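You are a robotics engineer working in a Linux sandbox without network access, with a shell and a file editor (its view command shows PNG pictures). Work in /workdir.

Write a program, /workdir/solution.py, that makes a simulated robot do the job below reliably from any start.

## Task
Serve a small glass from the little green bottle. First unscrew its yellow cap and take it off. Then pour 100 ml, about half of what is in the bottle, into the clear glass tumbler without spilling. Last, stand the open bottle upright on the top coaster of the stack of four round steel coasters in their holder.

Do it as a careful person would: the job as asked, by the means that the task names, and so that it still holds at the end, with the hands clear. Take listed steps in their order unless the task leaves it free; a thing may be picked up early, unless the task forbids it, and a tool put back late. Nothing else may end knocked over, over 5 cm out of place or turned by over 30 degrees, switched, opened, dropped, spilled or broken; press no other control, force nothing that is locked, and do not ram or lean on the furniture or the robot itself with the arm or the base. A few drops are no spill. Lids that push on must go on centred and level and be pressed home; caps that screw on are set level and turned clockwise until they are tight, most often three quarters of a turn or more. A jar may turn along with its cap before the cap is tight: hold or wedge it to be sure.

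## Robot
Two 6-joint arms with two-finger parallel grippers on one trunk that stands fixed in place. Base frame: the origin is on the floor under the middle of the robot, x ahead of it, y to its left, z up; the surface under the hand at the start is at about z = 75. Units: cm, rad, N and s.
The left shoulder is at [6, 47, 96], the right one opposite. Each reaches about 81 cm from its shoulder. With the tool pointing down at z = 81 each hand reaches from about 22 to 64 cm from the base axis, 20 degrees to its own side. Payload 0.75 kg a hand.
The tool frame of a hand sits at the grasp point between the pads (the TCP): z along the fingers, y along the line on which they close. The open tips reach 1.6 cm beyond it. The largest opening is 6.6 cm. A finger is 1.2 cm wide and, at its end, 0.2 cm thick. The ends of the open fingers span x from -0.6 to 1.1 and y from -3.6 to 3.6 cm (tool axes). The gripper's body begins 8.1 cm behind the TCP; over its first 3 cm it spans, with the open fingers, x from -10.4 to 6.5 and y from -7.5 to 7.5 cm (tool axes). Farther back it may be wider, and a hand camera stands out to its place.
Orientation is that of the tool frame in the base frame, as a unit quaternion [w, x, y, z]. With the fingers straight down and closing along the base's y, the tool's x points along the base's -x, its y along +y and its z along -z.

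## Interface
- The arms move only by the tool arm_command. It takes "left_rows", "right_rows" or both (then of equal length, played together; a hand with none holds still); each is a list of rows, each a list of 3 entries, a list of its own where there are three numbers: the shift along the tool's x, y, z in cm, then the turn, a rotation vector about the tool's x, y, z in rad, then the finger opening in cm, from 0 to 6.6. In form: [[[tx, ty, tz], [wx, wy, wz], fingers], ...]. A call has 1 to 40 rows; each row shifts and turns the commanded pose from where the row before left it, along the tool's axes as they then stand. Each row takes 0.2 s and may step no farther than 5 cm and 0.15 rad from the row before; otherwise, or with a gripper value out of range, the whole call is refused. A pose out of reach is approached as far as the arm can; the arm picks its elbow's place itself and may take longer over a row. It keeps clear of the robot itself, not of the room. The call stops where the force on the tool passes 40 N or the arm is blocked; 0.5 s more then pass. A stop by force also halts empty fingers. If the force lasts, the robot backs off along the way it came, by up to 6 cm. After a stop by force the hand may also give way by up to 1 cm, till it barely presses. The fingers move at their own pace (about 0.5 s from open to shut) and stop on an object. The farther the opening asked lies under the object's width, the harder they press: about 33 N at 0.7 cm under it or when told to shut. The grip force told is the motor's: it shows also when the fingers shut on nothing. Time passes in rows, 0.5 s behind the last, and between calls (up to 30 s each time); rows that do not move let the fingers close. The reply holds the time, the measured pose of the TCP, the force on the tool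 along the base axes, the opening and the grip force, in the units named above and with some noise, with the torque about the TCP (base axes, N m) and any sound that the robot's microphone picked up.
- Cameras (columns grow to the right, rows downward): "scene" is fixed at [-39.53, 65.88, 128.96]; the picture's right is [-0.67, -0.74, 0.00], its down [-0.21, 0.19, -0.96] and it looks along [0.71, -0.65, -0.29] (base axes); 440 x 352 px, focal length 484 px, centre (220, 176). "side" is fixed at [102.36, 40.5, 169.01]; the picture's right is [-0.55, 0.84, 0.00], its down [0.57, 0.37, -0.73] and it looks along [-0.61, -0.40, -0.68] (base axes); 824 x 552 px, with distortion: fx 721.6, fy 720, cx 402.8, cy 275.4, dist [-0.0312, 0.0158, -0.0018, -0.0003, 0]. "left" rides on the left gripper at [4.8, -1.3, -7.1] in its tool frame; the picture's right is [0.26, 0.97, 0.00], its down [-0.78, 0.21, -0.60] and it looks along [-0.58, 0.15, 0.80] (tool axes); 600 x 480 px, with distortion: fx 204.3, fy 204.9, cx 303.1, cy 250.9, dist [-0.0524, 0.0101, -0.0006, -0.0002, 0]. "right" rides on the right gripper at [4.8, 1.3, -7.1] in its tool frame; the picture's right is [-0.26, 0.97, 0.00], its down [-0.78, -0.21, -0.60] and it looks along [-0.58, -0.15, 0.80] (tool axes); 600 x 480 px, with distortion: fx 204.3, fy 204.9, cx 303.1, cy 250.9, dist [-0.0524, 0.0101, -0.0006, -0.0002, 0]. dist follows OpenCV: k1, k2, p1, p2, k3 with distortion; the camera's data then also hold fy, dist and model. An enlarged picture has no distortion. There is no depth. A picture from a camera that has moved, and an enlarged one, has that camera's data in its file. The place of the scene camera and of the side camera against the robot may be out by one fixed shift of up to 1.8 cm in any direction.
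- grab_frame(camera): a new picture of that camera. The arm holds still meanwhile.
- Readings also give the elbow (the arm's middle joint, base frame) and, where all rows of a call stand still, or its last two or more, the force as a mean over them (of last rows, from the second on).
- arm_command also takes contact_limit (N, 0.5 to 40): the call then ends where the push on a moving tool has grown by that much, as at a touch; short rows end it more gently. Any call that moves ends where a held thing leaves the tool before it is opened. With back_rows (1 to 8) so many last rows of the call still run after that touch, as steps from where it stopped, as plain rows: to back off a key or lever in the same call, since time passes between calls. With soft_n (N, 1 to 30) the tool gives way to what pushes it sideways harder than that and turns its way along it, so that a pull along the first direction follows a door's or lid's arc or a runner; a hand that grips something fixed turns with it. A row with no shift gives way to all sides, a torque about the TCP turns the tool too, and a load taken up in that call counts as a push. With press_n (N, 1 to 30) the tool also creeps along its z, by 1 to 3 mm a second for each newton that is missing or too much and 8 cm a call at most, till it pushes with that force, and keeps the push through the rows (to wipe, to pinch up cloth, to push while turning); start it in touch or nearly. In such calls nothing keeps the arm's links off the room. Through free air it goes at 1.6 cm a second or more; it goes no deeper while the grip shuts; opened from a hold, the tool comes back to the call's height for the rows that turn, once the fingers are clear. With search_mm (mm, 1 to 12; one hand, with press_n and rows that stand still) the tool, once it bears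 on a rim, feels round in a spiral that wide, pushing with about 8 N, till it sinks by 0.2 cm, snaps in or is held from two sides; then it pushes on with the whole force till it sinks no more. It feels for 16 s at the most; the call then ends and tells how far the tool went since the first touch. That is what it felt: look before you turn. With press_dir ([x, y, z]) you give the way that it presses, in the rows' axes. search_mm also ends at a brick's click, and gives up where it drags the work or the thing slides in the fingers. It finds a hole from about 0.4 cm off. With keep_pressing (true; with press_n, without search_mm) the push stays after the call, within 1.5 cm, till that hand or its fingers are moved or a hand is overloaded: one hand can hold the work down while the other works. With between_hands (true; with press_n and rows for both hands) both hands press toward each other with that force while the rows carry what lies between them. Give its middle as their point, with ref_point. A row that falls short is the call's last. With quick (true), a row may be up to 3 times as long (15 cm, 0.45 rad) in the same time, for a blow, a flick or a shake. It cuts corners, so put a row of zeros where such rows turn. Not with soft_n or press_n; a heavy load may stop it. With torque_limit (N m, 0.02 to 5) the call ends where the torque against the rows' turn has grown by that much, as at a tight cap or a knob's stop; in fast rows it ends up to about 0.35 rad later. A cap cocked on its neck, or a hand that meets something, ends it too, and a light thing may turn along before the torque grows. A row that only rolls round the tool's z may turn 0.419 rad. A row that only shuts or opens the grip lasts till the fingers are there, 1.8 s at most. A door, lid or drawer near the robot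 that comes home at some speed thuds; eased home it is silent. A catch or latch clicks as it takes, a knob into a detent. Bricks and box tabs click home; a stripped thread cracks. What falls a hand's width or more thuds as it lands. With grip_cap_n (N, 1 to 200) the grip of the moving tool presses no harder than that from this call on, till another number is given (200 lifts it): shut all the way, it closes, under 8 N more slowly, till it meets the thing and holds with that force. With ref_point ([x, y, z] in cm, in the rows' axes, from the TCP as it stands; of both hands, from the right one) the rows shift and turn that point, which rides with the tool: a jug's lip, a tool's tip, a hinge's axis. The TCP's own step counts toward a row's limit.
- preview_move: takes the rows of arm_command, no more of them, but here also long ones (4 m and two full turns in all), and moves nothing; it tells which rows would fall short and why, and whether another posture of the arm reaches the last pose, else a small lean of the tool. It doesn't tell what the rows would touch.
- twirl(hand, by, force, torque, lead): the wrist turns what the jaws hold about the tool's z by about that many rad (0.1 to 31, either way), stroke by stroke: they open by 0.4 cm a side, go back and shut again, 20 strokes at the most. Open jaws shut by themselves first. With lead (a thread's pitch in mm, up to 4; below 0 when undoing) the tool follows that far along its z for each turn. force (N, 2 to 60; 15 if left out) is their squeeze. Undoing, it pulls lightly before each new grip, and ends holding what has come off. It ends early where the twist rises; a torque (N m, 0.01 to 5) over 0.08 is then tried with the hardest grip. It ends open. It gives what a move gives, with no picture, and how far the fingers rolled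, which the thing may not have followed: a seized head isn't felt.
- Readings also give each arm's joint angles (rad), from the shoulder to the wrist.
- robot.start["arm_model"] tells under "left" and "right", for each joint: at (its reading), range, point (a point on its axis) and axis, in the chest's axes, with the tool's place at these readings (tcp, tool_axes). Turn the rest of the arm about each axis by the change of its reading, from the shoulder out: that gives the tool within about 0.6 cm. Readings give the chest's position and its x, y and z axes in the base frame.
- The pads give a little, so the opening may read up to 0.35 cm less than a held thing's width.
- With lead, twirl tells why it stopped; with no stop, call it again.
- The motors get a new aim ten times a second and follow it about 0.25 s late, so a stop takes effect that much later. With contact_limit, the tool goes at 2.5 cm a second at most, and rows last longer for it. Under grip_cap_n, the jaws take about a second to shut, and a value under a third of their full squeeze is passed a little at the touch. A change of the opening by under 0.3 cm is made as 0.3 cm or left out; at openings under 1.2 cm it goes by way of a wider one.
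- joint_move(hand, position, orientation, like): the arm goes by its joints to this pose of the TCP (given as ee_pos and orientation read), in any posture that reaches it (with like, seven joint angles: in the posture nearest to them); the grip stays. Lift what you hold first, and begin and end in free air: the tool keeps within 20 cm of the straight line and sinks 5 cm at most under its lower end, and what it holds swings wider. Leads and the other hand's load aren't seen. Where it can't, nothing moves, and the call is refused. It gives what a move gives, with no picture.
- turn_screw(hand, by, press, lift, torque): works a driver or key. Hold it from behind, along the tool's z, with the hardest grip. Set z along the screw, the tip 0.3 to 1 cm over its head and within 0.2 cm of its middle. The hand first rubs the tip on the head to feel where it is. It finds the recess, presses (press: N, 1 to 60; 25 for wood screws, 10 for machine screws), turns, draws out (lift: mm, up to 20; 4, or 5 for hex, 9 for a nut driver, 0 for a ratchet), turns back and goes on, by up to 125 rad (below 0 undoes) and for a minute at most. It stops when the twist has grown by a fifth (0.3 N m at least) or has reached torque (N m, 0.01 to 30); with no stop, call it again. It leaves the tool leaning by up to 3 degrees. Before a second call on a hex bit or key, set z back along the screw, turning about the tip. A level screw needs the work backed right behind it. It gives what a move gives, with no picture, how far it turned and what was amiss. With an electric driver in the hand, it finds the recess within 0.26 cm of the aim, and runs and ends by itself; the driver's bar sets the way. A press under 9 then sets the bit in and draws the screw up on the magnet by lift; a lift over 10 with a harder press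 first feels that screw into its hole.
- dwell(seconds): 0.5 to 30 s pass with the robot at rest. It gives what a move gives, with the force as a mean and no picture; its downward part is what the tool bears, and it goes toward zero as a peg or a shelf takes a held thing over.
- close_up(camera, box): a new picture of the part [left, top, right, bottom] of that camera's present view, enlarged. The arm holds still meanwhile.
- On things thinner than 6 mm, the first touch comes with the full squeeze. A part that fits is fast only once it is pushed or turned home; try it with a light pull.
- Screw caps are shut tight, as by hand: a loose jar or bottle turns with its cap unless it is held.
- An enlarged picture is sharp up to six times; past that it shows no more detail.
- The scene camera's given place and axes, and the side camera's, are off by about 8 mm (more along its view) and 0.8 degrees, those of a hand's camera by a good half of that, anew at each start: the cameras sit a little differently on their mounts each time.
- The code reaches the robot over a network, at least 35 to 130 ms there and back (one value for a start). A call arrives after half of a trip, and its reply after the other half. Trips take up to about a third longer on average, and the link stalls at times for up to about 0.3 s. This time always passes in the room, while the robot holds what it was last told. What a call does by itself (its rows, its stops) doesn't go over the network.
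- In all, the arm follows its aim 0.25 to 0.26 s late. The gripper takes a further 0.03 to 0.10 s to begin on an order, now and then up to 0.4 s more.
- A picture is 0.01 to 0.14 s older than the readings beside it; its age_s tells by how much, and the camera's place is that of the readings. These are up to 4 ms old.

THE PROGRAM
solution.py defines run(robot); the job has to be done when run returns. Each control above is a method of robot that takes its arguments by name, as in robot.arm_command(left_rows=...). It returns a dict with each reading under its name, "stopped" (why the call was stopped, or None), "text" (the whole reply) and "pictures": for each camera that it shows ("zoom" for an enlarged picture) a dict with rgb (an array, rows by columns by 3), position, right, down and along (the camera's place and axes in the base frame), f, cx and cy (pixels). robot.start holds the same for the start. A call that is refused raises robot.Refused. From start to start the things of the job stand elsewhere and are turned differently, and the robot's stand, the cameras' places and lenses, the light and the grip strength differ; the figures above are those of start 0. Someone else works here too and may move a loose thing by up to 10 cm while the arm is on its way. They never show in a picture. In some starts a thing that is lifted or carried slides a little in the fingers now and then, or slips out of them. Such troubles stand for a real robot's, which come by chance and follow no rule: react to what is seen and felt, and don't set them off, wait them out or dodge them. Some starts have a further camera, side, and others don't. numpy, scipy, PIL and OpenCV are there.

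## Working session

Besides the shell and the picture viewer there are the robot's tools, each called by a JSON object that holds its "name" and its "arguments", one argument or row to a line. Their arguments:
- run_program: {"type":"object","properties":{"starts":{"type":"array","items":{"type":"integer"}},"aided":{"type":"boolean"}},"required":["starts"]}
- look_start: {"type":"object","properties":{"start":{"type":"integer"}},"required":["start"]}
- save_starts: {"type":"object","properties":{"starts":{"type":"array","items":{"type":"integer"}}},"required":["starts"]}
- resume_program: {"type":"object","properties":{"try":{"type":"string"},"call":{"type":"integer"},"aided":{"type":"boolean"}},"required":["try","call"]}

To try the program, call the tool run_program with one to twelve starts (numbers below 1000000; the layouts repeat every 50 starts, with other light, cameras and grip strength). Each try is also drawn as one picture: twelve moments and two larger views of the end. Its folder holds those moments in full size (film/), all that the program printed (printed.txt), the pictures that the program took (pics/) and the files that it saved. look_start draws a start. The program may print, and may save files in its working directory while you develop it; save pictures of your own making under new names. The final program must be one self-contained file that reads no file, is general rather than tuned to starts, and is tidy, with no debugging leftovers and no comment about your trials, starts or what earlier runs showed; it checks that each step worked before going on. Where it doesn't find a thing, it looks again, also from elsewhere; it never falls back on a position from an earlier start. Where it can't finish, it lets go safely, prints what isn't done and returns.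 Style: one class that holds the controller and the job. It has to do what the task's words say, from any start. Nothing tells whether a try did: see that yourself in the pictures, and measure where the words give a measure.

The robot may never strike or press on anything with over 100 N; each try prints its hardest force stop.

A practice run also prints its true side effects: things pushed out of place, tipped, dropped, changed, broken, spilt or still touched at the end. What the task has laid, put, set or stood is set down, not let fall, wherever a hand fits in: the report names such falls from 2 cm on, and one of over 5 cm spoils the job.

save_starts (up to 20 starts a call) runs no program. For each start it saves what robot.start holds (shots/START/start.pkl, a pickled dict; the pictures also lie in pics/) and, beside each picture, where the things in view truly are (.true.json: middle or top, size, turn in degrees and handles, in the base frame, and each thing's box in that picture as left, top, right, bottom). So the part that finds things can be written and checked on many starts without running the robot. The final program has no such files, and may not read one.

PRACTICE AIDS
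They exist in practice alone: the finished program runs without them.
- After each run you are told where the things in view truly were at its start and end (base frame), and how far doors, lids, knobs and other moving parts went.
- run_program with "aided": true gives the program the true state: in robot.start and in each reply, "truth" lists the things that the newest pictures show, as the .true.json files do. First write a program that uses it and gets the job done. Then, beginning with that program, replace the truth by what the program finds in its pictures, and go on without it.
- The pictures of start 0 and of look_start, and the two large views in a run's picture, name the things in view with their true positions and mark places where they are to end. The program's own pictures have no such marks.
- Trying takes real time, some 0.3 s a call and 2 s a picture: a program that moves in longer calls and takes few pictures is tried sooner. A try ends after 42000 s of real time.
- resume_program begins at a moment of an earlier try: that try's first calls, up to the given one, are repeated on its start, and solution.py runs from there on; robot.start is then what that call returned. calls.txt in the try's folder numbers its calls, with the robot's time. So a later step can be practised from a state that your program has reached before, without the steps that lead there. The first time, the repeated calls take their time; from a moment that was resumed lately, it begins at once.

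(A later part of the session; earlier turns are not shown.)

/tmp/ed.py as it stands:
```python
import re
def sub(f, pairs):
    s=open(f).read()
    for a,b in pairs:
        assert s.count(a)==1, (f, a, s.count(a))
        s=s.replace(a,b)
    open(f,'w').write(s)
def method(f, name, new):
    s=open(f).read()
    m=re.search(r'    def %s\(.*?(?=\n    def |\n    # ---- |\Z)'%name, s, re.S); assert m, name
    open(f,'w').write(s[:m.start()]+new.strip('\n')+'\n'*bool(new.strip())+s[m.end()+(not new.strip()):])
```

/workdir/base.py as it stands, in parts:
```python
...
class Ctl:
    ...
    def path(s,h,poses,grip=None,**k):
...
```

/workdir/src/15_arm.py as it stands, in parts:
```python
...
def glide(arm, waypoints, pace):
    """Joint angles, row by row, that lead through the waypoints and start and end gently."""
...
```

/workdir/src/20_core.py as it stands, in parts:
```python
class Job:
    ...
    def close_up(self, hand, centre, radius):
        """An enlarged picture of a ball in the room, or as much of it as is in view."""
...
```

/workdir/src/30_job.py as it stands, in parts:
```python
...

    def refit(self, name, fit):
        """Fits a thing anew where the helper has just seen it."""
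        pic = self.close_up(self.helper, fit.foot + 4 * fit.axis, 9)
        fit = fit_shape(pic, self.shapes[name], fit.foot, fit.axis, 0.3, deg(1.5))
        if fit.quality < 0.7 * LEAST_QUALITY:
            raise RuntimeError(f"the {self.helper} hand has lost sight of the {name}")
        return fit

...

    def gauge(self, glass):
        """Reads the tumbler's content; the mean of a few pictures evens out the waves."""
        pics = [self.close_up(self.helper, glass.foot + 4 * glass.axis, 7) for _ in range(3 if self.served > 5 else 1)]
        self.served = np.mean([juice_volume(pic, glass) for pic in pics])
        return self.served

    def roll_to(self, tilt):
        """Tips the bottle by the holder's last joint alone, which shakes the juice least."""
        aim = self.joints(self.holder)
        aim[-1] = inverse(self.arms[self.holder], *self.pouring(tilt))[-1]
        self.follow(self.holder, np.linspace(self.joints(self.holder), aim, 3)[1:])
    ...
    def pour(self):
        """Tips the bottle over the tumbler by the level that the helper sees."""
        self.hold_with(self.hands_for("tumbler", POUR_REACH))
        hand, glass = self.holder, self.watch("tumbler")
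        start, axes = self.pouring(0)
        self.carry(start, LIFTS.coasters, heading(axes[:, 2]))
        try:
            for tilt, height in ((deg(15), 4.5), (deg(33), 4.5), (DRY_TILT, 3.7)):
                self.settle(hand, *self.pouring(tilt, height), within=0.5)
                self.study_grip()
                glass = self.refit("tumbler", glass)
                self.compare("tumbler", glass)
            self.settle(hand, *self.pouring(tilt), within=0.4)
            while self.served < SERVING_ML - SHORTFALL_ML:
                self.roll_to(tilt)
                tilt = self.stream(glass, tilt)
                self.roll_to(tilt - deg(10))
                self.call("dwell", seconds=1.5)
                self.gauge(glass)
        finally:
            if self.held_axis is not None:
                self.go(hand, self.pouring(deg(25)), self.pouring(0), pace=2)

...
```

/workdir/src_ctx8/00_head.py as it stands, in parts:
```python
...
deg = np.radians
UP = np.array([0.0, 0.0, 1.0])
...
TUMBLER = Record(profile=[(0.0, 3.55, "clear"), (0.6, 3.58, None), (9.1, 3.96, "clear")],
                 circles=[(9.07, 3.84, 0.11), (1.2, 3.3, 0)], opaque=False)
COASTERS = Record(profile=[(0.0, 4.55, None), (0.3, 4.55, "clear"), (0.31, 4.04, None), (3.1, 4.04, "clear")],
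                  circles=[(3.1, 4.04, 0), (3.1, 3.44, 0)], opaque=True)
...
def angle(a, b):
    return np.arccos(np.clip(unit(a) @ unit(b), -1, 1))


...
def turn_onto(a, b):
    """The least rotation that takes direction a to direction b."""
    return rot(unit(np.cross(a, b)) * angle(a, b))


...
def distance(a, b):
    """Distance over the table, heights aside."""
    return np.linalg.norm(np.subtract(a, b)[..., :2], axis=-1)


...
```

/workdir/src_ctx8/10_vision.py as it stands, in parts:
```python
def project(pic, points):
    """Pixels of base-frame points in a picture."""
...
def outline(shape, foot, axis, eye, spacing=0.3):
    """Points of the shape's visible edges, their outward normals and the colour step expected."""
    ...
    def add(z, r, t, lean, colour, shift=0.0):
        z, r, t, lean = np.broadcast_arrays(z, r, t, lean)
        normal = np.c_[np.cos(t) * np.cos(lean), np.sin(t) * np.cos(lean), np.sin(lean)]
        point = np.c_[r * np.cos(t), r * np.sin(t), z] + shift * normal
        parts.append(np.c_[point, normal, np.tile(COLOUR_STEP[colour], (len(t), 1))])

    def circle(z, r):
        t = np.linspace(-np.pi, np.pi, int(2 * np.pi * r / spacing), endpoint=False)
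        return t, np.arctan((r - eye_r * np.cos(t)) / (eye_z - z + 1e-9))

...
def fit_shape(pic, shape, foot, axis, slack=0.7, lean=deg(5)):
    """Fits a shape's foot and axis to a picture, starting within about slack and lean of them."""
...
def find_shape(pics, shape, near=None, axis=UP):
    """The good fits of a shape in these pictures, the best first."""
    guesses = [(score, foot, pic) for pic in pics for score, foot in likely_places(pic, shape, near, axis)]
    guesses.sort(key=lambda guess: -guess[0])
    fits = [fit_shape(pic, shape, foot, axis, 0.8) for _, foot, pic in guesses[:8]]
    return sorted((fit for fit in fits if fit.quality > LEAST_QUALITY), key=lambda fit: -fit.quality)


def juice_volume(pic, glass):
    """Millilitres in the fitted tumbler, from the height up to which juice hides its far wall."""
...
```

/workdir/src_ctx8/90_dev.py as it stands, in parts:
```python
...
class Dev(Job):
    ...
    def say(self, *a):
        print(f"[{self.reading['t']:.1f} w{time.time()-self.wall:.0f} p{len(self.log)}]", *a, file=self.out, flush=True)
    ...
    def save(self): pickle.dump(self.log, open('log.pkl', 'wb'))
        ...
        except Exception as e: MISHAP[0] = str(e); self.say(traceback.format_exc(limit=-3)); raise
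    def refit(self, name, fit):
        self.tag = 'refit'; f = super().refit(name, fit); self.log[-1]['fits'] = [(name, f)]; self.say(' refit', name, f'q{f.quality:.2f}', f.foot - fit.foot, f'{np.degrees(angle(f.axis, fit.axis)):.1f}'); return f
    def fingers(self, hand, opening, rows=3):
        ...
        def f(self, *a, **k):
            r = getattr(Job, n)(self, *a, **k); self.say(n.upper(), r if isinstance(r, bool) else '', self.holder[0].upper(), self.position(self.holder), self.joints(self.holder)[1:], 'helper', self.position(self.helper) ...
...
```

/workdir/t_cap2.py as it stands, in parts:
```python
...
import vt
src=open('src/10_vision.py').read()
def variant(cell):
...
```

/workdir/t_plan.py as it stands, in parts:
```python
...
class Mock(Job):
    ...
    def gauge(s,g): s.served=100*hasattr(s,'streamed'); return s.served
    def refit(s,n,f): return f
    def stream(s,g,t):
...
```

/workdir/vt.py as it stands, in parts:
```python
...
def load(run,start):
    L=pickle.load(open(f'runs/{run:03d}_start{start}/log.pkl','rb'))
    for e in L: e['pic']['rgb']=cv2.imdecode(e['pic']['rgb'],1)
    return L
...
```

```bash
cd /workdir && for d in runs/02[3-6]_start*; do echo -n "${d:5} "; awk '/ see . (tumbler|coasters)/{a=a" "$5 substr($6,1,1) ":" $7} / see . bottle/{a=""} /WATCH/{printf "%s | ", a; a=""} /fingers|CARRY|survey/{a=""}' $d/notes.txt; echo; done; cat > /tmp/chk5.py <<'E'
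import pickle,glob,sys,numpy as np,cv2
sys.path.insert(0,'.')
exec(''.join(open(f).read() for f in sorted(glob.glob('src/[0-7]*.py'))))
np.set_printoptions(suppress=True,precision=2,linewidth=200)
from multiprocessing import Pool
LEAST_QUALITY=0.1
def one(d):
    L=pickle.load(open(d+'/log.pkl','rb')); out=[]
    R=[(i,e) for i,e in enumerate(L) if e['tag']=='refit' and 'fits' in e][:3]
    w=[e for e in L[:R[0][0]] if e['tag']=='tumbler' and e.get('fits')][-1]
    pic=dict(w['pic'],rgb=cv2.imdecode(w['pic']['rgb'],1)); f=w['fits'][0][1]; pos=w['pose'][w['hand']][0]
    fits=find_shape([pic],TUMBLER,w['places']['tumbler'])
    for g in fits:
        place=pos+turn_onto(g.axis,UP)@(g.foot-pos); ok=abs(place[2]-75)<2.5 and angle(g.axis,UP)<deg(10)
        out.append(f"{g.quality:.2f}{'' if ok else 'x'}({np.linalg.norm(g.foot-f.foot):.1f})")
    return d,w['hand'],out
with Pool(4) as p:
    for d,h,o in p.map(one,sorted(glob.glob('runs/02[3-6]_start*'))): print(d[5:],h,*o)
E
python3 /tmp/chk5.py
```

```text
023_start0  rt:q0.46 |  rc:q0.47 | 
023_start15  rt:q0.49 |  rc:q0.51 | 
023_start2  rt:q0.38 |  rc:q0.54 | 
023_start7  rt:q0.44 |  rc:q0.52 | 
024_start11  rt: rt: rt:q0.49 |  rc:q0.53 | 
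024_start12  lt:q0.52 |  rc:q0.53 | 
024_start13  lt:q0.54 |  rc:q0.54 | 
024_start19  lt:q0.54 |  lt:q0.55 |  rc:q0.52 | 
024_start4  rt:q0.48 |  rc:q0.51 | 
024_start5  rt:q0.40 |  rc:q0.52 | 
024_start6  rt:q0.46 |  rc:q0.54 | 
024_start8  lt:q0.55 |  rc:q0.42 | 
025_start10  rt:q0.47 |  rc:q0.52 | 
025_start14  rt:q0.39 |  rc:q0.47 | 
025_start16  rt:q0.43 |  rc:q0.53 | 
025_start17  rt:q0.44 |  rc:q0.56 | 
025_start18  rt:q0.44 |  rc:q0.56 | 
025_start20  lt:q0.53 |  rc:q0.47 | 
025_start21  rt:q0.45 |  rc:q0.54 | 
025_start22  rt: rt:q0.42 |  rc:q0.46 | 
025_start24  rt: rt:q0.38 |  rc:q0.50 | 
026_start1  lt:q0.55 |  rc:q0.55 | 
026_start23  lt:q0.51 |  rc:q0.46 | 
026_start25  lt:q0.57 |  rc:q0.54 | 
026_start26  rt:q0.41 |  rc:q0.53 | 
026_start27  rt:q0.47 |  rc:q0.47 | 
026_start28  rt:q0.47 |  rc:q0.56 | 
026_start29  rt: rt:q0.42 |  rc:q0.47 | 
026_start3  lt:q0.50 |  rc:q0.41 | 
026_start9  lt:q0.53 |  rc:q0.51 | 
023_start0 right 0.46(0.0) 0.17x(5.6)
023_start15 right 0.49(0.0) 0.19(8.0)
023_start2 right 0.38(0.0) 0.24x(8.1) 0.16x(9.8)
023_start7 right 0.44(0.0) 0.20x(1.2) 0.18x(8.0)
024_start11 right 0.49(0.0) 0.49(0.0) 0.11(8.7)
024_start12 left 0.52(0.0) 0.20(11.2)
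024_start13 left 0.54(0.0) 0.21(11.2) 0.12x(7.4)
024_start19 left 0.54(0.0) 0.17(7.1)
024_start4 right 0.48(0.0) 0.48(0.0) 0.48(0.0)
024_start5 right 0.40(0.0) 0.21(7.2) 0.18x(9.3)
024_start6 right 0.46(0.0) 0.46(0.1) 0.22(8.1)
024_start8 left 0.55(0.0) 0.22x(8.5) 0.20(7.5)
025_start10 right 0.47(0.0) 0.17(6.2) 0.13x(7.5)
025_start14 right 0.39(0.0) 0.12(6.9)
025_start16 right 0.43(0.0) 0.19x(6.8) 0.17x(8.8)
025_start17 right 0.44(0.0) 0.23(4.8) 0.14x(8.1)
025_start18 right 0.44(0.0) 0.24x(8.4) 0.20x(8.6)
025_start20 left 0.53(0.0) 0.17(7.6) 0.15x(7.5)
025_start21 right 0.45(0.0) 0.25(6.6) 0.22x(4.8)
025_start22 right 0.42(0.0) 0.29x(10.1) 0.23(6.9)
025_start24 right 0.38(0.0) 0.25x(10.3) 0.24x(8.7)
026_start1 left 0.55(0.0) 0.54(0.0) 0.20(7.3)
026_start23 left 0.51(0.0) 0.50(0.0) 0.17(7.9)
026_start25 left 0.57(0.0) 0.19(7.6) 0.12(8.3)
026_start26 right 0.41(0.0) 0.25(7.8) 0.22(8.5)
026_start27 right 0.47(0.0) 0.33x(8.8) 0.19(4.1)
026_start28 right 0.47(0.0) 0.22x(13.4) 0.21(11.3)
026_start29 right 0.42(0.0) 0.23x(7.1) 0.22(9.1)
026_start3 left 0.50(0.0) 0.38x(8.4) 0.13(8.4)
026_start9 left 0.53(0.0) 0.52(0.0) 0.26(6.7)
```

```bash
cd /workdir && cat > /tmp/chk6.py <<'E'
import pickle,glob,sys,numpy as np,cv2
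sys.path.insert(0,'.')
exec(''.join(open(f).read() for f in sorted(glob.glob('src/[0-7]*.py'))))
np.set_printoptions(suppress=True,precision=2,linewidth=200)
LEAST_QUALITY=0.1
ims=[]
for d in ['024_start11','025_start22','025_start24','026_start29','023_start2']:
    L=pickle.load(open('runs/'+d+'/log.pkl','rb'))
    R=[i for i,e in enumerate(L) if e['tag']=='refit'][0]
    W=[e for e in L[:R] if e['tag']=='tumbler' and e['held'] is not None]
    for w in W:
        pic=dict(w['pic'],rgb=cv2.imdecode(w['pic']['rgb'],1)); pos=w['pose'][w['hand']][0]
        fits=find_shape([pic],TUMBLER,w['places']['tumbler']); out=[]
        t=w['truth']['tumbler']['centre']
        for g in fits:
            place=pos+turn_onto(g.axis,UP)@(g.foot-pos); ok=abs(place[2]-75)<2.5 and angle(g.axis,UP)<deg(10)
            out.append(f"{g.quality:.2f}{'' if ok else 'x'}(e{distance(place,t):.1f} z{place[2]-75:.1f} a{np.degrees(angle(g.axis,UP)):.0f})")
        print(d,len(ims),*out)
        im=pic['rgb'][...,::-1].copy(); g=fits[0]
        for p in project(pic,outline(TUMBLER,g.foot,g.axis,pic['position'])[0])[::3]: cv2.circle(im,tuple(int(v) for v in p),1,(0,255,0),-1)
        ims.append(cv2.resize(im,(400,320),interpolation=cv2.INTER_AREA))
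while len(ims)%4: ims.append(ims[0]*0)
cv2.imwrite('v/h.png',np.vstack([np.hstack(ims[i:i+4]) for i in range(0,len(ims),4)]))
E
python3 /tmp/chk6.py
```

```text
024_start11 0 0.37(e0.7 z-0.1 a1) 0.25x(e8.8 z6.1 a7) 0.22(e9.8 z-0.7 a4)
024_start11 1 0.38(e0.8 z-0.4 a1) 0.36(e0.7 z-0.1 a1) 0.25(e9.6 z0.1 a5)
024_start11 2 0.49(e0.8 z0.0 a1) 0.49(e0.8 z0.0 a1) 0.11(e8.3 z-1.5 a2)
025_start22 3 0.38(e0.8 z-0.1 a2) 0.16(e9.0 z-1.0 a8)
025_start22 4 0.42(e0.8 z-0.2 a2) 0.29x(e10.2 z4.1 a6) 0.23(e8.5 z-0.7 a7)
025_start24 5 0.37(e0.6 z-0.3 a2) 0.31x(e11.4 z8.5 a12) 0.21x(e6.1 z5.8 a4)
025_start24 6 0.38(e0.7 z-0.2 a2) 0.25x(e12.3 z7.2 a12) 0.24x(e8.0 z6.0 a8)
026_start29 7 0.35(e0.9 z0.5 a0) 0.25x(e9.6 z4.0 a3) 0.20(e6.5 z2.0 a4)
026_start29 8 0.42(e0.8 z0.3 a1) 0.23x(e8.4 z3.4 a3) 0.22(e9.9 z0.1 a4)
023_start2 9 0.38(e0.3 z-0.3 a3) 0.24x(e7.7 z2.5 a7) 0.16x(e7.2 z-3.0 a8)
```

View /workdir/v/h.png

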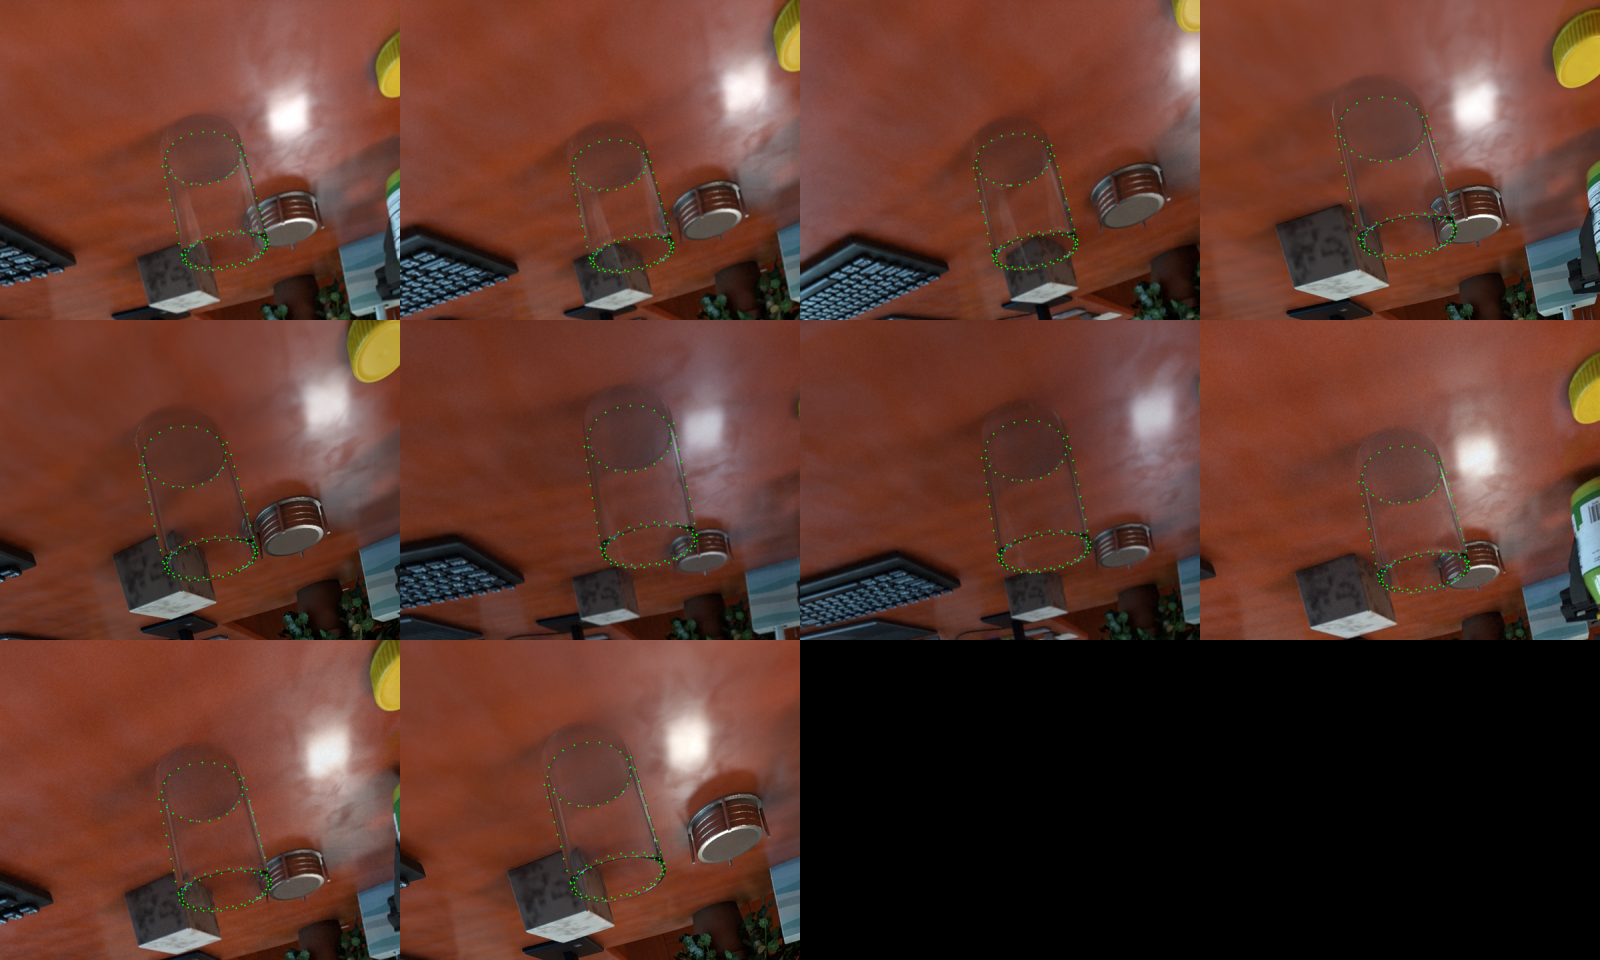

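```bash
cd /workdir && for d in runs/02[3-6]_start*; do echo -n "${d:5} "; awk '/ see . tumbler/{e=$0; sub(/.*e\[/,"",e); sub(/\].*/,"",e); split(e,v," "); a=a" "$5 ":" ($7==""?"-":substr($7,2) sprintf("(%.0f)",sqrt(v[1]^2+v[2]^2)))} / see . coasters/{c=c" "substr($7,2)} / see . bottle/{b=b" "substr($7,2)} /survey/{printf "%s   | c%s | b%s", a,c,b; exit}' $d/notes.txt; echo; done
```

```text
023_start0  l:0.60(1) r:0.58(1)   | c 0.84 0.57 | b 0.67 0.70
023_start15  l:0.54(2) r:0.43(1)   | c 0.84 0.47 | b 0.66 0.71
023_start2  l:0.56(1) r:0.47(1)   | c 0.82 0.46 | b 0.60 0.68
023_start7  l:0.53(1) r:0.55(2)   | c 0.82 0.68 | b 0.71 0.72
024_start11  l:0.53(1) r:0.42(1)   | c 0.81 0.54 | b 0.67 0.63
024_start12  l:0.45(2) r:0.65(1)   | c 0.83 0.63 | b 0.64 0.72
024_start13  l:0.53(2) r:0.49(0)   | c 0.83 0.56 | b 0.80 0.60
024_start19  l:0.57(0) r:0.48(1)   | c 0.82 0.61 | b 0.69 0.65
024_start4  l:0.57(1) r:0.46(1)   | c 0.85 0.52 | b 0.68 0.67
024_start5  l:- r:0.52(0) l:0.55(1)   | c 0.80   0.43 | b 0.58 0.70
024_start6  l:0.53(2) r:0.49(1)   | c 0.81 0.65 | b 0.72 0.65
024_start8  l:0.51(1) r:- l:0.57(1)   | c 0.77 0.51 | b 0.64 0.65
025_start10  l:0.59(0) r:0.58(0)   | c 0.82 0.61 | b 0.65 0.67
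025_start14  l:0.49(0) r:0.49(2)   | c 0.82 0.38 | b 0.68 0.63
025_start16  l:0.58(1) r:0.54(1)   | c 0.86  0.71 | b 0.72 0.71
025_start17  l:0.47(1) r:0.52(2)   | c 0.67  0.64 | b 0.58 0.68
025_start18  l:0.59(0) r:0.45(1)   | c 0.84 0.53 | b 0.73 0.68
025_start20  l:0.54(2) r:0.47(2)   | c 0.84 0.53 | b 0.74 0.57
025_start21  l:0.46(1) r:0.52(1)   | c 0.65 0.65 | b 0.63 0.63
025_start22  l:0.52(2) r:0.50(0)   | c 0.83  0.66 | b 0.68 0.66
025_start24  l:0.56(2) r:0.49(1)   | c 0.86 0.46 | b 0.64 0.67
026_start1  l:0.51(0) r:0.63(2)   | c 0.77 0.54 | b 0.67 0.69
026_start23  l:0.46(2) r:0.59(1)   | c 0.65  0.56 | b 0.59 0.62
026_start25  l:0.53(0) r:0.62(2)   | c 0.82 0.63 | b 0.71 0.64
026_start26  l:0.45(1) r:0.57(0)   | c 0.83  0.58 | b 0.68 0.71
026_start27  l:0.59(1) r:0.55(1)   | c 0.80 0.62 | b 0.69 0.65
026_start28  l:- r:0.47(1) l:0.57(3)   | c  0.60 0.68 | b  0.63 0.79
026_start29  l:0.51(0) r:0.48(0)   | c 0.82 0.53 | b 0.67 0.66
026_start3  l:0.50(1) r:0.44(0)   | c 0.80  0.61 | b 0.69 0.57
026_start9  l:0.48(2) r:0.50(2)   | c 0.72 0.64 | b 0.64 0.70
```

```bash
cd /workdir && cat > /tmp/chk7.py <<'E'
import pickle,glob,sys,numpy as np,cv2
sys.path.insert(0,'.')
exec(''.join(open(f).read() for f in sorted(glob.glob('src/[0-7]*.py'))))
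np.set_printoptions(suppress=True,precision=2,linewidth=200)
from multiprocessing import Pool
LEAST_QUALITY=0.1
def one(d):
    L=pickle.load(open(d+'/log.pkl','rb')); out=[]
    G=[e for e in L if e['tag']=='gauge' and 'fits' in e]; f=G[0]['fits'][0][1]
    for w in (G[0],G[-24],G[-16],G[-1]) if len(G)>24 else (G[0],G[-12],G[-8],G[-1]):
        pic=dict(w['pic'],rgb=cv2.imdecode(w['pic']['rgb'],1))
        g=fit_shape(pic,TUMBLER,f.foot+[0.3,-0.3,0.2],f.axis,0.8)
        out.append(f"{juice_volume(pic,f):4.0f}/{juice_volume(pic,g):3.0f}ml q{g.quality:.2f} d{np.linalg.norm(g.foot-f.foot):.1f}")
    return d,w['hand'][0],out
with Pool(4) as p:
    for d,h,o in p.map(one,sorted(glob.glob('runs/02[56]_start*'))): print(d[5:].ljust(12),h,' | '.join(o))
E
python3 /tmp/chk7.py
```

```text
025_start10  r    0/  0ml q0.47 d0.1 |   52/ 43ml q0.47 d0.9 |   88/ 84ml q0.45 d0.4 |  102/110ml q0.46 d0.2
025_start14  r    0/  0ml q0.39 d0.1 |   51/ 63ml q0.39 d0.7 |   85/ 97ml q0.39 d0.6 |   99/111ml q0.41 d0.5
025_start16  r    0/  0ml q0.46 d0.1 |   37/ 38ml q0.43 d0.5 |   71/ 73ml q0.43 d0.4 |   98/ 99ml q0.46 d0.3
025_start17  r    0/  0ml q0.48 d0.1 |   73/ 64ml q0.45 d0.4 |   93/ 99ml q0.43 d0.5 |   98/104ml q0.44 d0.6
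025_start18  r    0/  0ml q0.37 d0.0 |   82/ 85ml q0.38 d0.7 |   87/103ml q0.39 d0.4 |  103/123ml q0.38 d0.6
025_start20  l    0/  0ml q0.40 d0.4 |   34/  4ml q0.34 d3.5 |   71/ 76ml q0.36 d1.4 |   98/102ml q0.38 d1.3
025_start21  r    0/  0ml q0.47 d0.0 |   58/ 60ml q0.40 d0.5 |   81/ 86ml q0.42 d0.7 |  101/102ml q0.42 d0.5
025_start22  r    0/  0ml q0.34 d0.1 |   60/ 83ml q0.36 d0.5 |   85/112ml q0.37 d0.6 |   98/114ml q0.35 d0.3
025_start24  r    0/  0ml q0.38 d0.1 |   28/  7ml q0.33 d2.6 |   71/ 69ml q0.32 d0.7 |  101/126ml q0.39 d0.8
026_start1   l    0/  0ml q0.44 d0.1 |   57/ 53ml q0.48 d0.5 |   81/ 78ml q0.49 d0.5 |   98/ 94ml q0.49 d0.5
026_start23  l    0/  0ml q0.51 d0.0 |   80/ 78ml q0.50 d0.3 |   97/ 96ml q0.48 d0.2 |   97/ 95ml q0.48 d0.3
026_start25  l    0/  0ml q0.47 d0.0 |   39/ 52ml q0.45 d0.3 |   68/ 80ml q0.44 d0.3 |  100/101ml q0.45 d0.4
026_start26  r    0/  0ml q0.48 d0.1 |   62/ 68ml q0.46 d0.6 |   78/ 83ml q0.46 d0.5 |  104/106ml q0.47 d0.4
026_start27  r    0/  0ml q0.48 d0.0 |   49/ 61ml q0.42 d0.4 |   69/ 66ml q0.44 d0.5 |   98/116ml q0.43 d0.6
026_start28  r    0/  0ml q0.49 d0.0 |    0/  0ml q0.50 d0.1 |   20/ 13ml q0.54 d0.2 |   98/ 96ml q0.50 d0.2
026_start29  r    0/  0ml q0.36 d0.1 |   30/ 45ml q0.37 d0.4 |   57/ 68ml q0.37 d0.4 |   99/108ml q0.39 d0.4
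026_start3   l    0/  0ml q0.45 d0.2 |   48/ 46ml q0.47 d0.1 |   71/ 71ml q0.48 d0.0 |   98/ 98ml q0.44 d0.1
026_start9   l    0/  0ml q0.49 d0.2 |   47/ 45ml q0.45 d0.4 |   80/ 77ml q0.45 d0.4 |   96/112ml q0.47 d0.4
```

```bash
cd /workdir && sed -i 's/g=fit_shape(pic,TUMBLER,/g=fit_shape(pic,FILLED,/; s/^LEAST_QUALITY=0.1/FILLED=Record(profile=TUMBLER.profile,circles=TUMBLER.circles[:1],opaque=False)/' /tmp/chk7.py && python3 /tmp/chk7.py
```

```text
025_start10  r    0/  0ml q0.57 d0.4 |   52/ 45ml q0.55 d0.4 |   88/ 81ml q0.54 d0.9 |  102/ 96ml q0.58 d0.8
025_start14  r    0/  0ml q0.48 d0.0 |   51/ 55ml q0.46 d0.8 |   85/ 82ml q0.45 d0.8 |   99/ 97ml q0.48 d0.7
025_start16  r    0/  0ml q0.55 d0.4 |   37/ 32ml q0.48 d0.5 |   71/ 57ml q0.47 d1.8 |   98/ 91ml q0.52 d0.7
025_start17  r    0/  0ml q0.55 d0.2 |   73/ 64ml q0.50 d0.5 |   93/ 84ml q0.49 d0.5 |   98/ 91ml q0.51 d0.5
025_start18  r    0/  0ml q0.46 d0.3 |   82/ 80ml q0.43 d1.5 |   87/ 85ml q0.45 d0.4 |  103/ 98ml q0.45 d0.4
025_start20  l    0/  0ml q0.48 d0.7 |   34/ 26ml q0.40 d0.9 |   71/ 48ml q0.38 d4.0 |   98/ 89ml q0.41 d1.8
025_start21  r    0/  0ml q0.55 d0.2 |   58/ 54ml q0.48 d0.3 |   81/ 80ml q0.50 d0.4 |  101/ 96ml q0.50 d0.5
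025_start22  r    0/  0ml q0.38 d1.5 |   60/ 54ml q0.39 d0.2 |   85/ 78ml q0.38 d0.2 |   98/ 97ml q0.40 d0.1
025_start24  r    0/  0ml q0.47 d0.5 |   28/ 19ml q0.37 d1.3 |   71/ 61ml q0.39 d1.4 |  101/ 96ml q0.41 d0.4
026_start1   l    0/  0ml q0.56 d0.5 |   57/ 54ml q0.60 d0.4 |   81/ 78ml q0.62 d0.5 |   98/ 93ml q0.63 d0.6
026_start23  l    0/  0ml q0.67 d0.2 |   80/ 79ml q0.62 d0.2 |   97/ 96ml q0.62 d0.2 |   97/ 96ml q0.62 d0.3
026_start25  l    0/  0ml q0.54 d0.6 |   39/ 29ml q0.52 d0.3 |   68/ 57ml q0.51 d0.3 |  100/ 90ml q0.56 d0.3
026_start26  r    0/  0ml q0.54 d0.3 |   62/ 59ml q0.51 d0.5 |   78/ 72ml q0.54 d0.6 |  104/ 98ml q0.53 d0.6
026_start27  r    0/  0ml q0.58 d0.3 |   49/ 46ml q0.51 d0.3 |   69/ 66ml q0.53 d0.4 |   98/ 95ml q0.55 d0.4
026_start28  r    0/  0ml q0.56 d0.2 |    0/  0ml q0.54 d0.4 |   20/ 15ml q0.61 d0.2 |   98/ 94ml q0.57 d0.2
026_start29  r    0/  0ml q0.44 d1.0 |   30/ 23ml q0.43 d0.8 |   57/ 51ml q0.43 d0.8 |   99/ 93ml q0.44 d0.9
026_start3   l    0/  0ml q0.58 d0.1 |   48/ 47ml q0.60 d0.0 |   71/ 71ml q0.58 d0.0 |   98/ 98ml q0.56 d0.1
026_start9   l    0/  0ml q0.61 d0.3 |   47/ 45ml q0.54 d0.4 |   80/ 77ml q0.55 d0.5 |   96/ 93ml q0.56 d0.4
```

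```bash
cd /workdir && cat > /tmp/e2.py <<'E'
import sys; sys.path.insert(0,'/tmp')
from ed import *
sub('src/10_vision.py',[('''    return sorted((fit for fit in fits if fit.quality > LEAST_QUALITY), key=lambda fit: -fit.quality)
''','''
    def good(fit):
        glass_where_expected = not shape.opaque and near is not None and distance(fit.foot, near) < 4.5
        return fit.quality > LEAST_QUALITY * (0.8 if glass_where_expected else 1)

    return sorted(filter(good, fits), key=lambda fit: -fit.quality)
''')])
sub('src/00_head.py',[('''COASTERS = Record(''','''FILLED = Record(profile=TUMBLER.profile, circles=TUMBLER.circles[:1], opaque=False)  # juice hides its floor
COASTERS = Record(''')])
import glob
f=[f for f in glob.glob('src/*.py') if 'def refit' in open(f).read() and '90' not in f][0]
method(f,'refit','''
    def refit(self, name, before):
        """Fits a thing anew where the helper has just seen it."""
        pic = self.close_up(self.helper, before.foot + 4 * before.axis, 9)
        fit = fit_shape(pic, self.shapes[name], before.foot, before.axis, 0.3, deg(1.5))
        if fit.quality < max(0.6 * before.quality, LEAST_QUALITY / 2):
            raise RuntimeError(f"the {self.helper} hand has lost sight of the {name}")
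        return fit
''')
f=[f for f in glob.glob('src/*.py') if 'def gauge' in open(f).read() and '90' not in f][0]
method(f,'gauge','''
    def gauge(self, glass):
        """Reads the tumbler's content; the mean of a few pictures evens out the waves."""
        count = 3 if self.shapes["tumbler"] is FILLED else 1
        pics = [self.close_up(self.helper, glass.foot + 4 * glass.axis, 7) for _ in range(count)]
        self.served = np.mean([juice_volume(pic, glass) for pic in pics])
        if self.served > 5:
            self.shapes["tumbler"] = FILLED
        return self.served
''')
E
python3 /tmp/e2.py; cat > /tmp/chk8.py <<'E'
import pickle,glob,sys,numpy as np,cv2
sys.path.insert(0,'.')
exec(''.join(open(f).read() for f in sorted(glob.glob('src/[0-7]*.py'))))
np.set_printoptions(suppress=True,precision=2,linewidth=200)
from multiprocessing import Pool
def one(d):
    L=pickle.load(open(d+'/log.pkl','rb')); out=[]
    idx=[i for i,e in enumerate(L) if e['tag']=='survey' and not e['box'] and i+4<len(L) and L[i+4]['box']]
    for i in idx:
        pics=[dict(w['pic'],rgb=cv2.imdecode(w['pic']['rgb'],1)) for w in L[i+1:i+5]]; w=L[i]; pos=w['pose'][w['hand']][0]; t=L[-1]['truth']['tumbler']['centre']; o=[]
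        for g in find_shape(pics,FILLED):
            place=pos+turn_onto(g.axis,UP)@(g.foot-pos)
            if abs(place[2]-75)<2.5 and angle(g.axis,UP)<deg(10): o.append(f"{g.quality:.2f}"+('' if distance(place,t)<3.5 else f'F{np.round(place[:2])}'))
        out.append(f"{w['hand'][0]}{w['t']:.0f}:"+','.join(dict.fromkeys(o)))
    return d,out
with Pool(4) as p:
    for d,o in p.map(one,sorted(glob.glob('runs/026_start*'))): print(d[5:].ljust(12),' | '.join(o))
E
python3 /tmp/chk8.py
```

```text
026_start1   l3:0.64,0.58 | r15:0.72,0.67,0.58,0.39F[40.  3.]
026_start23  l3:0.55,0.45,0.44 | r16:0.71,0.69 | l30:0.48F[ 46. -10.],0.46F[ 47. -11.],0.45F[ 47. -11.],0.42
026_start25  l4:0.66,0.58,0.57,0.40F[ 45. -13.] | r16:0.74,0.73
026_start26  l3:0.58,0.57,0.56,0.55 | r16:0.69,0.68,0.60 | l29:0.76,0.75,0.67,0.64
026_start27  l3:0.73,0.71,0.67 | r16:0.63,0.61,0.60,0.58
026_start28  l3: | r16:0.56,0.54 | l29:0.71,0.60,0.57F[53. -5.]
026_start29  l3:0.64,0.62,0.61,0.59 | r16:0.58,0.56,0.54 | r50:0.59,0.56,0.55 | r59:0.60,0.58,0.57,0.39F[37.  4.] | r67:0.66,0.65,0.48,0.46F[45. 17.]
026_start3   l3:0.62,0.57,0.52,0.51 | r16:0.53,0.50,0.49 | l29:0.66,0.61,0.55,0.54
026_start9   l3:0.62 | r15:0.63,0.59,0.58,0.40F[61. 15.] | l219:0.38F[52.  9.] | r228:0.42F[71. 29.] | l240: | r247:0.53,0.52 | l253:0.53,0.51,0.48
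```

```bash
cd /workdir && cat > /tmp/e3.py <<'E'
import sys; sys.path.insert(0,'/tmp')
from ed import *
import glob
f=[f for f in glob.glob('src/*.py') if 'def refit' in open(f).read() and '90' not in f][0]
method(f,'refit','''
    def refit(self, glass):
        """Fits the tumbler anew where the helper has just seen it."""
        pic = self.close_up(self.helper, glass.foot + 4 * glass.axis, 9)
        fit = fit_shape(pic, FILLED if self.served > 5 else TUMBLER, glass.foot, glass.axis, 0.3, deg(1.5))
        if fit.quality < max(0.6 * glass.quality, LEAST_QUALITY / 2):
            raise RuntimeError(f"the {self.helper} hand has lost sight of the tumbler")
        return fit
''')
f=[f for f in glob.glob('src/*.py') if 'def gauge' in open(f).read() and '90' not in f][0]
method(f,'gauge','''
    def gauge(self, glass):
        """Reads the tumbler's content; the mean of a few pictures evens out the waves."""
        pics = [self.close_up(self.helper, glass.foot + 4 * glass.axis, 7) for _ in range(3 if self.served > 5 else 1)]
        self.served = np.mean([juice_volume(pic, glass) for pic in pics])
        return self.served
''')
sub(f,[('self.refit("tumbler", glass)','self.refit(glass)')])
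sub('src/90_dev.py',[("""    def refit(self, name, fit):
        self.tag = 'refit'; f = super().refit(name, fit);""","""    def refit(self, fit):
        name = 'tumbler'; self.tag = 'refit'; f = super().refit(fit);""")])
sub('t_plan.py',[("def refit(s,n,f): return f","def refit(s,f): return f")])
E
python3 /tmp/e3.py; diff -r src_ctx8 src; cat > exp_moved.py <<'E'
class Wrong(Dev):
    """dev: the controller's own belief about a place is put off, to exercise looking again"""
    once = set()
    def off(self, name, by):
        if name not in self.once:
            self.once.add(name); self.places[name] = self.places[name] + by; self.say('BELIEF OFF', name, by)
    def uncap(self):
        self.off('bottle', np.array([-5.0, -7.0, 0]) * np.sign(self.places['bottle'][1] + 3)); super().uncap()
    def pour(self):
        self.off('tumbler', np.array([-4.0, 8.0, 0]) * [1, -np.sign(self.places['tumbler'][1] + 3), 1]); super().pour()
    def stand_on_coasters(self):
        self.off('coasters', np.array([-7.0, -4.0, 0])); super().stand_on_coasters()
    def stream(self, glass, tilt):
        self.streamed = True; return tilt + deg(20)
    def gauge(self, glass):
        super().gauge(glass); self.served = 100.0 * hasattr(self, 'streamed')
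def run(robot):
    c = Wrong(robot)
    try: c.run()
    except Exception: c.say(traceback.format_exc()); print('CRASH')
    finally: c.save()
E
./mk.sh exp_moved.py
```

```text
diff -r src_ctx8/00_head.py src/00_head.py
67a68
> FILLED = Record(profile=TUMBLER.profile, circles=TUMBLER.circles[:1], opaque=False)  # juice hides its floor
diff -r src_ctx8/10_vision.py src/10_vision.py
183c183,188
<     return sorted((fit for fit in fits if fit.quality > LEAST_QUALITY), key=lambda fit: -fit.quality)
---
> 
>     def good(fit):
>         glass_where_expected = not shape.opaque and near is not None and distance(fit.foot, near) < 4.5
>         return fit.quality > LEAST_QUALITY * (0.8 if glass_where_expected else 1)
> 
>     return sorted(filter(good, fits), key=lambda fit: -fit.quality)
diff -r src_ctx8/15_arm.py src/15_arm.py
36a37,51
> def glide(arm, waypoints, pace):
>     """Joint angles, row by row, that lead through the waypoints and start and end gently."""
>     way = waypoints[:1]
>     for before, q in zip(waypoints, waypoints[1:]):
>         if before[4] * q[4] < 0:  # untwisted, the wrist passes through straight without flipping over
>             straight = before + (q - before) * before[4] / (before[4] - q[4])
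>             way.append(np.r_[straight[:3], 0, 0, straight[3] + straight[5]])
>         way.append(q)
>     steps = np.linalg.norm(np.diff([forward(arm, q)[0] for q in way], axis=0), axis=1)
>     effort = np.r_[0, np.cumsum(np.maximum(steps, 25 * np.abs(np.diff(way, axis=0)).max(1)) + 1e-6)]
>     share = np.linspace(0, 1, int(1.25 * effort[-1] / pace) + 2)[1:]
>     share -= 0.5 * np.sin(2 * np.pi * share) / (2 * np.pi)
>     return np.column_stack([np.interp(share * effort[-1], effort, column) for column in np.transpose(way)])
> 
> 
diff -r src_ctx8/20_core.py src/20_core.py
70c70,71
<             if reply["stopped"] or "short" in reply["text"]:
---
>             astray = np.abs(self.joints(hand) - arm.aim).max() > 1
>             if reply["stopped"] or "short" in reply["text"] or astray:
93d93
<         way = np.array(way)
96,102c96,97
<         places = np.array([forward(arm, q)[0] for q in way])
<         effort = np.maximum(np.linalg.norm(np.diff(places, axis=0), axis=1), 25 * np.abs(np.diff(way, axis=0)).max(1))
<         effort = np.r_[0, np.cumsum(effort + 1e-6)]
<         share = np.linspace(0, 1, int(1.25 * effort[-1] / pace) + 2)[1:]
<         share -= 0.5 * np.sin(2 * np.pi * share) / (2 * np.pi)
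<         way = np.column_stack([np.interp(share * effort[-1], effort, column) for column in way.T])
<         for _ in range(4):
---
>         for _ in range(5):
>             way = glide(arm, way, pace)
107c102
<             way = way[np.argmin(np.linalg.norm(way - self.joints(hand), axis=1)):]
---
>             way = [self.joints(hand), *way[np.argmin(np.linalg.norm(way - self.joints(hand), axis=1)):]]
diff -r src_ctx8/30_job.py src/30_job.py
96,101c96,101
<     def refit(self, name, fit):
<         """Fits a thing anew where the helper has just seen it."""
<         pic = self.close_up(self.helper, fit.foot + 4 * fit.axis, 9)
<         fit = fit_shape(pic, self.shapes[name], fit.foot, fit.axis, 0.3, deg(1.5))
<         if fit.quality < 0.7 * LEAST_QUALITY:
<             raise RuntimeError(f"the {self.helper} hand has lost sight of the {name}")
---
>     def refit(self, glass):
>         """Fits the tumbler anew where the helper has just seen it."""
>         pic = self.close_up(self.helper, glass.foot + 4 * glass.axis, 9)
>         fit = fit_shape(pic, FILLED if self.served > 5 else TUMBLER, glass.foot, glass.axis, 0.3, deg(1.5))
>         if fit.quality < max(0.6 * glass.quality, LEAST_QUALITY / 2):
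>             raise RuntimeError(f"the {self.helper} hand has lost sight of the tumbler")
175,176c175,176
<         def best_level(point, yaw):
<             heights = levels if self.span(hand, point) < LIFT_REACH else np.maximum(levels, goal[2])
---
>         def best_level(point, yaw, least_span_ahead):
>             heights = levels if least_span_ahead < LIFT_REACH - 3 else np.maximum(levels, goal[2])
184c184,185
<             heights, gaps = np.transpose([best_level(*step) for step in zip(points, yaws)])
---
>             spans = self.span(hand, points)
>             heights, gaps = np.transpose(list(map(best_level, points, yaws, np.minimum.accumulate(spans[::-1])[::-1])))
187c188
<             strain = max(LIFT_REACH, self.span(hand, points).max())
---
>             strain = max(LIFT_REACH, spans.max())
410c411
<                 glass = self.refit("tumbler", glass)
---
>                 glass = self.refit(glass)
diff -r src_ctx8/90_dev.py src/90_dev.py
61,62c61,62
<     def refit(self, name, fit):
<         self.tag = 'refit'; f = super().refit(name, fit); self.log[-1]['fits'] = [(name, f)]; self.say(' refit', name, f'q{f.quality:.2f}', f.foot - fit.foot, f'{np.degrees(angle(f.axis, fit.axis)):.1f}'); return f
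---
>     def refit(self, fit):
>         name = 'tumbler'; self.tag = 'refit'; f = super().refit(fit); self.log[-1]['fits'] = [(name, f)]; self.say(' refit', name, f'q{f.quality:.2f}', f.foot - fit.foot, f'{np.degrees(angle(f.axis, fit.axis)):.1f}'); return f
1193 solution.py
```

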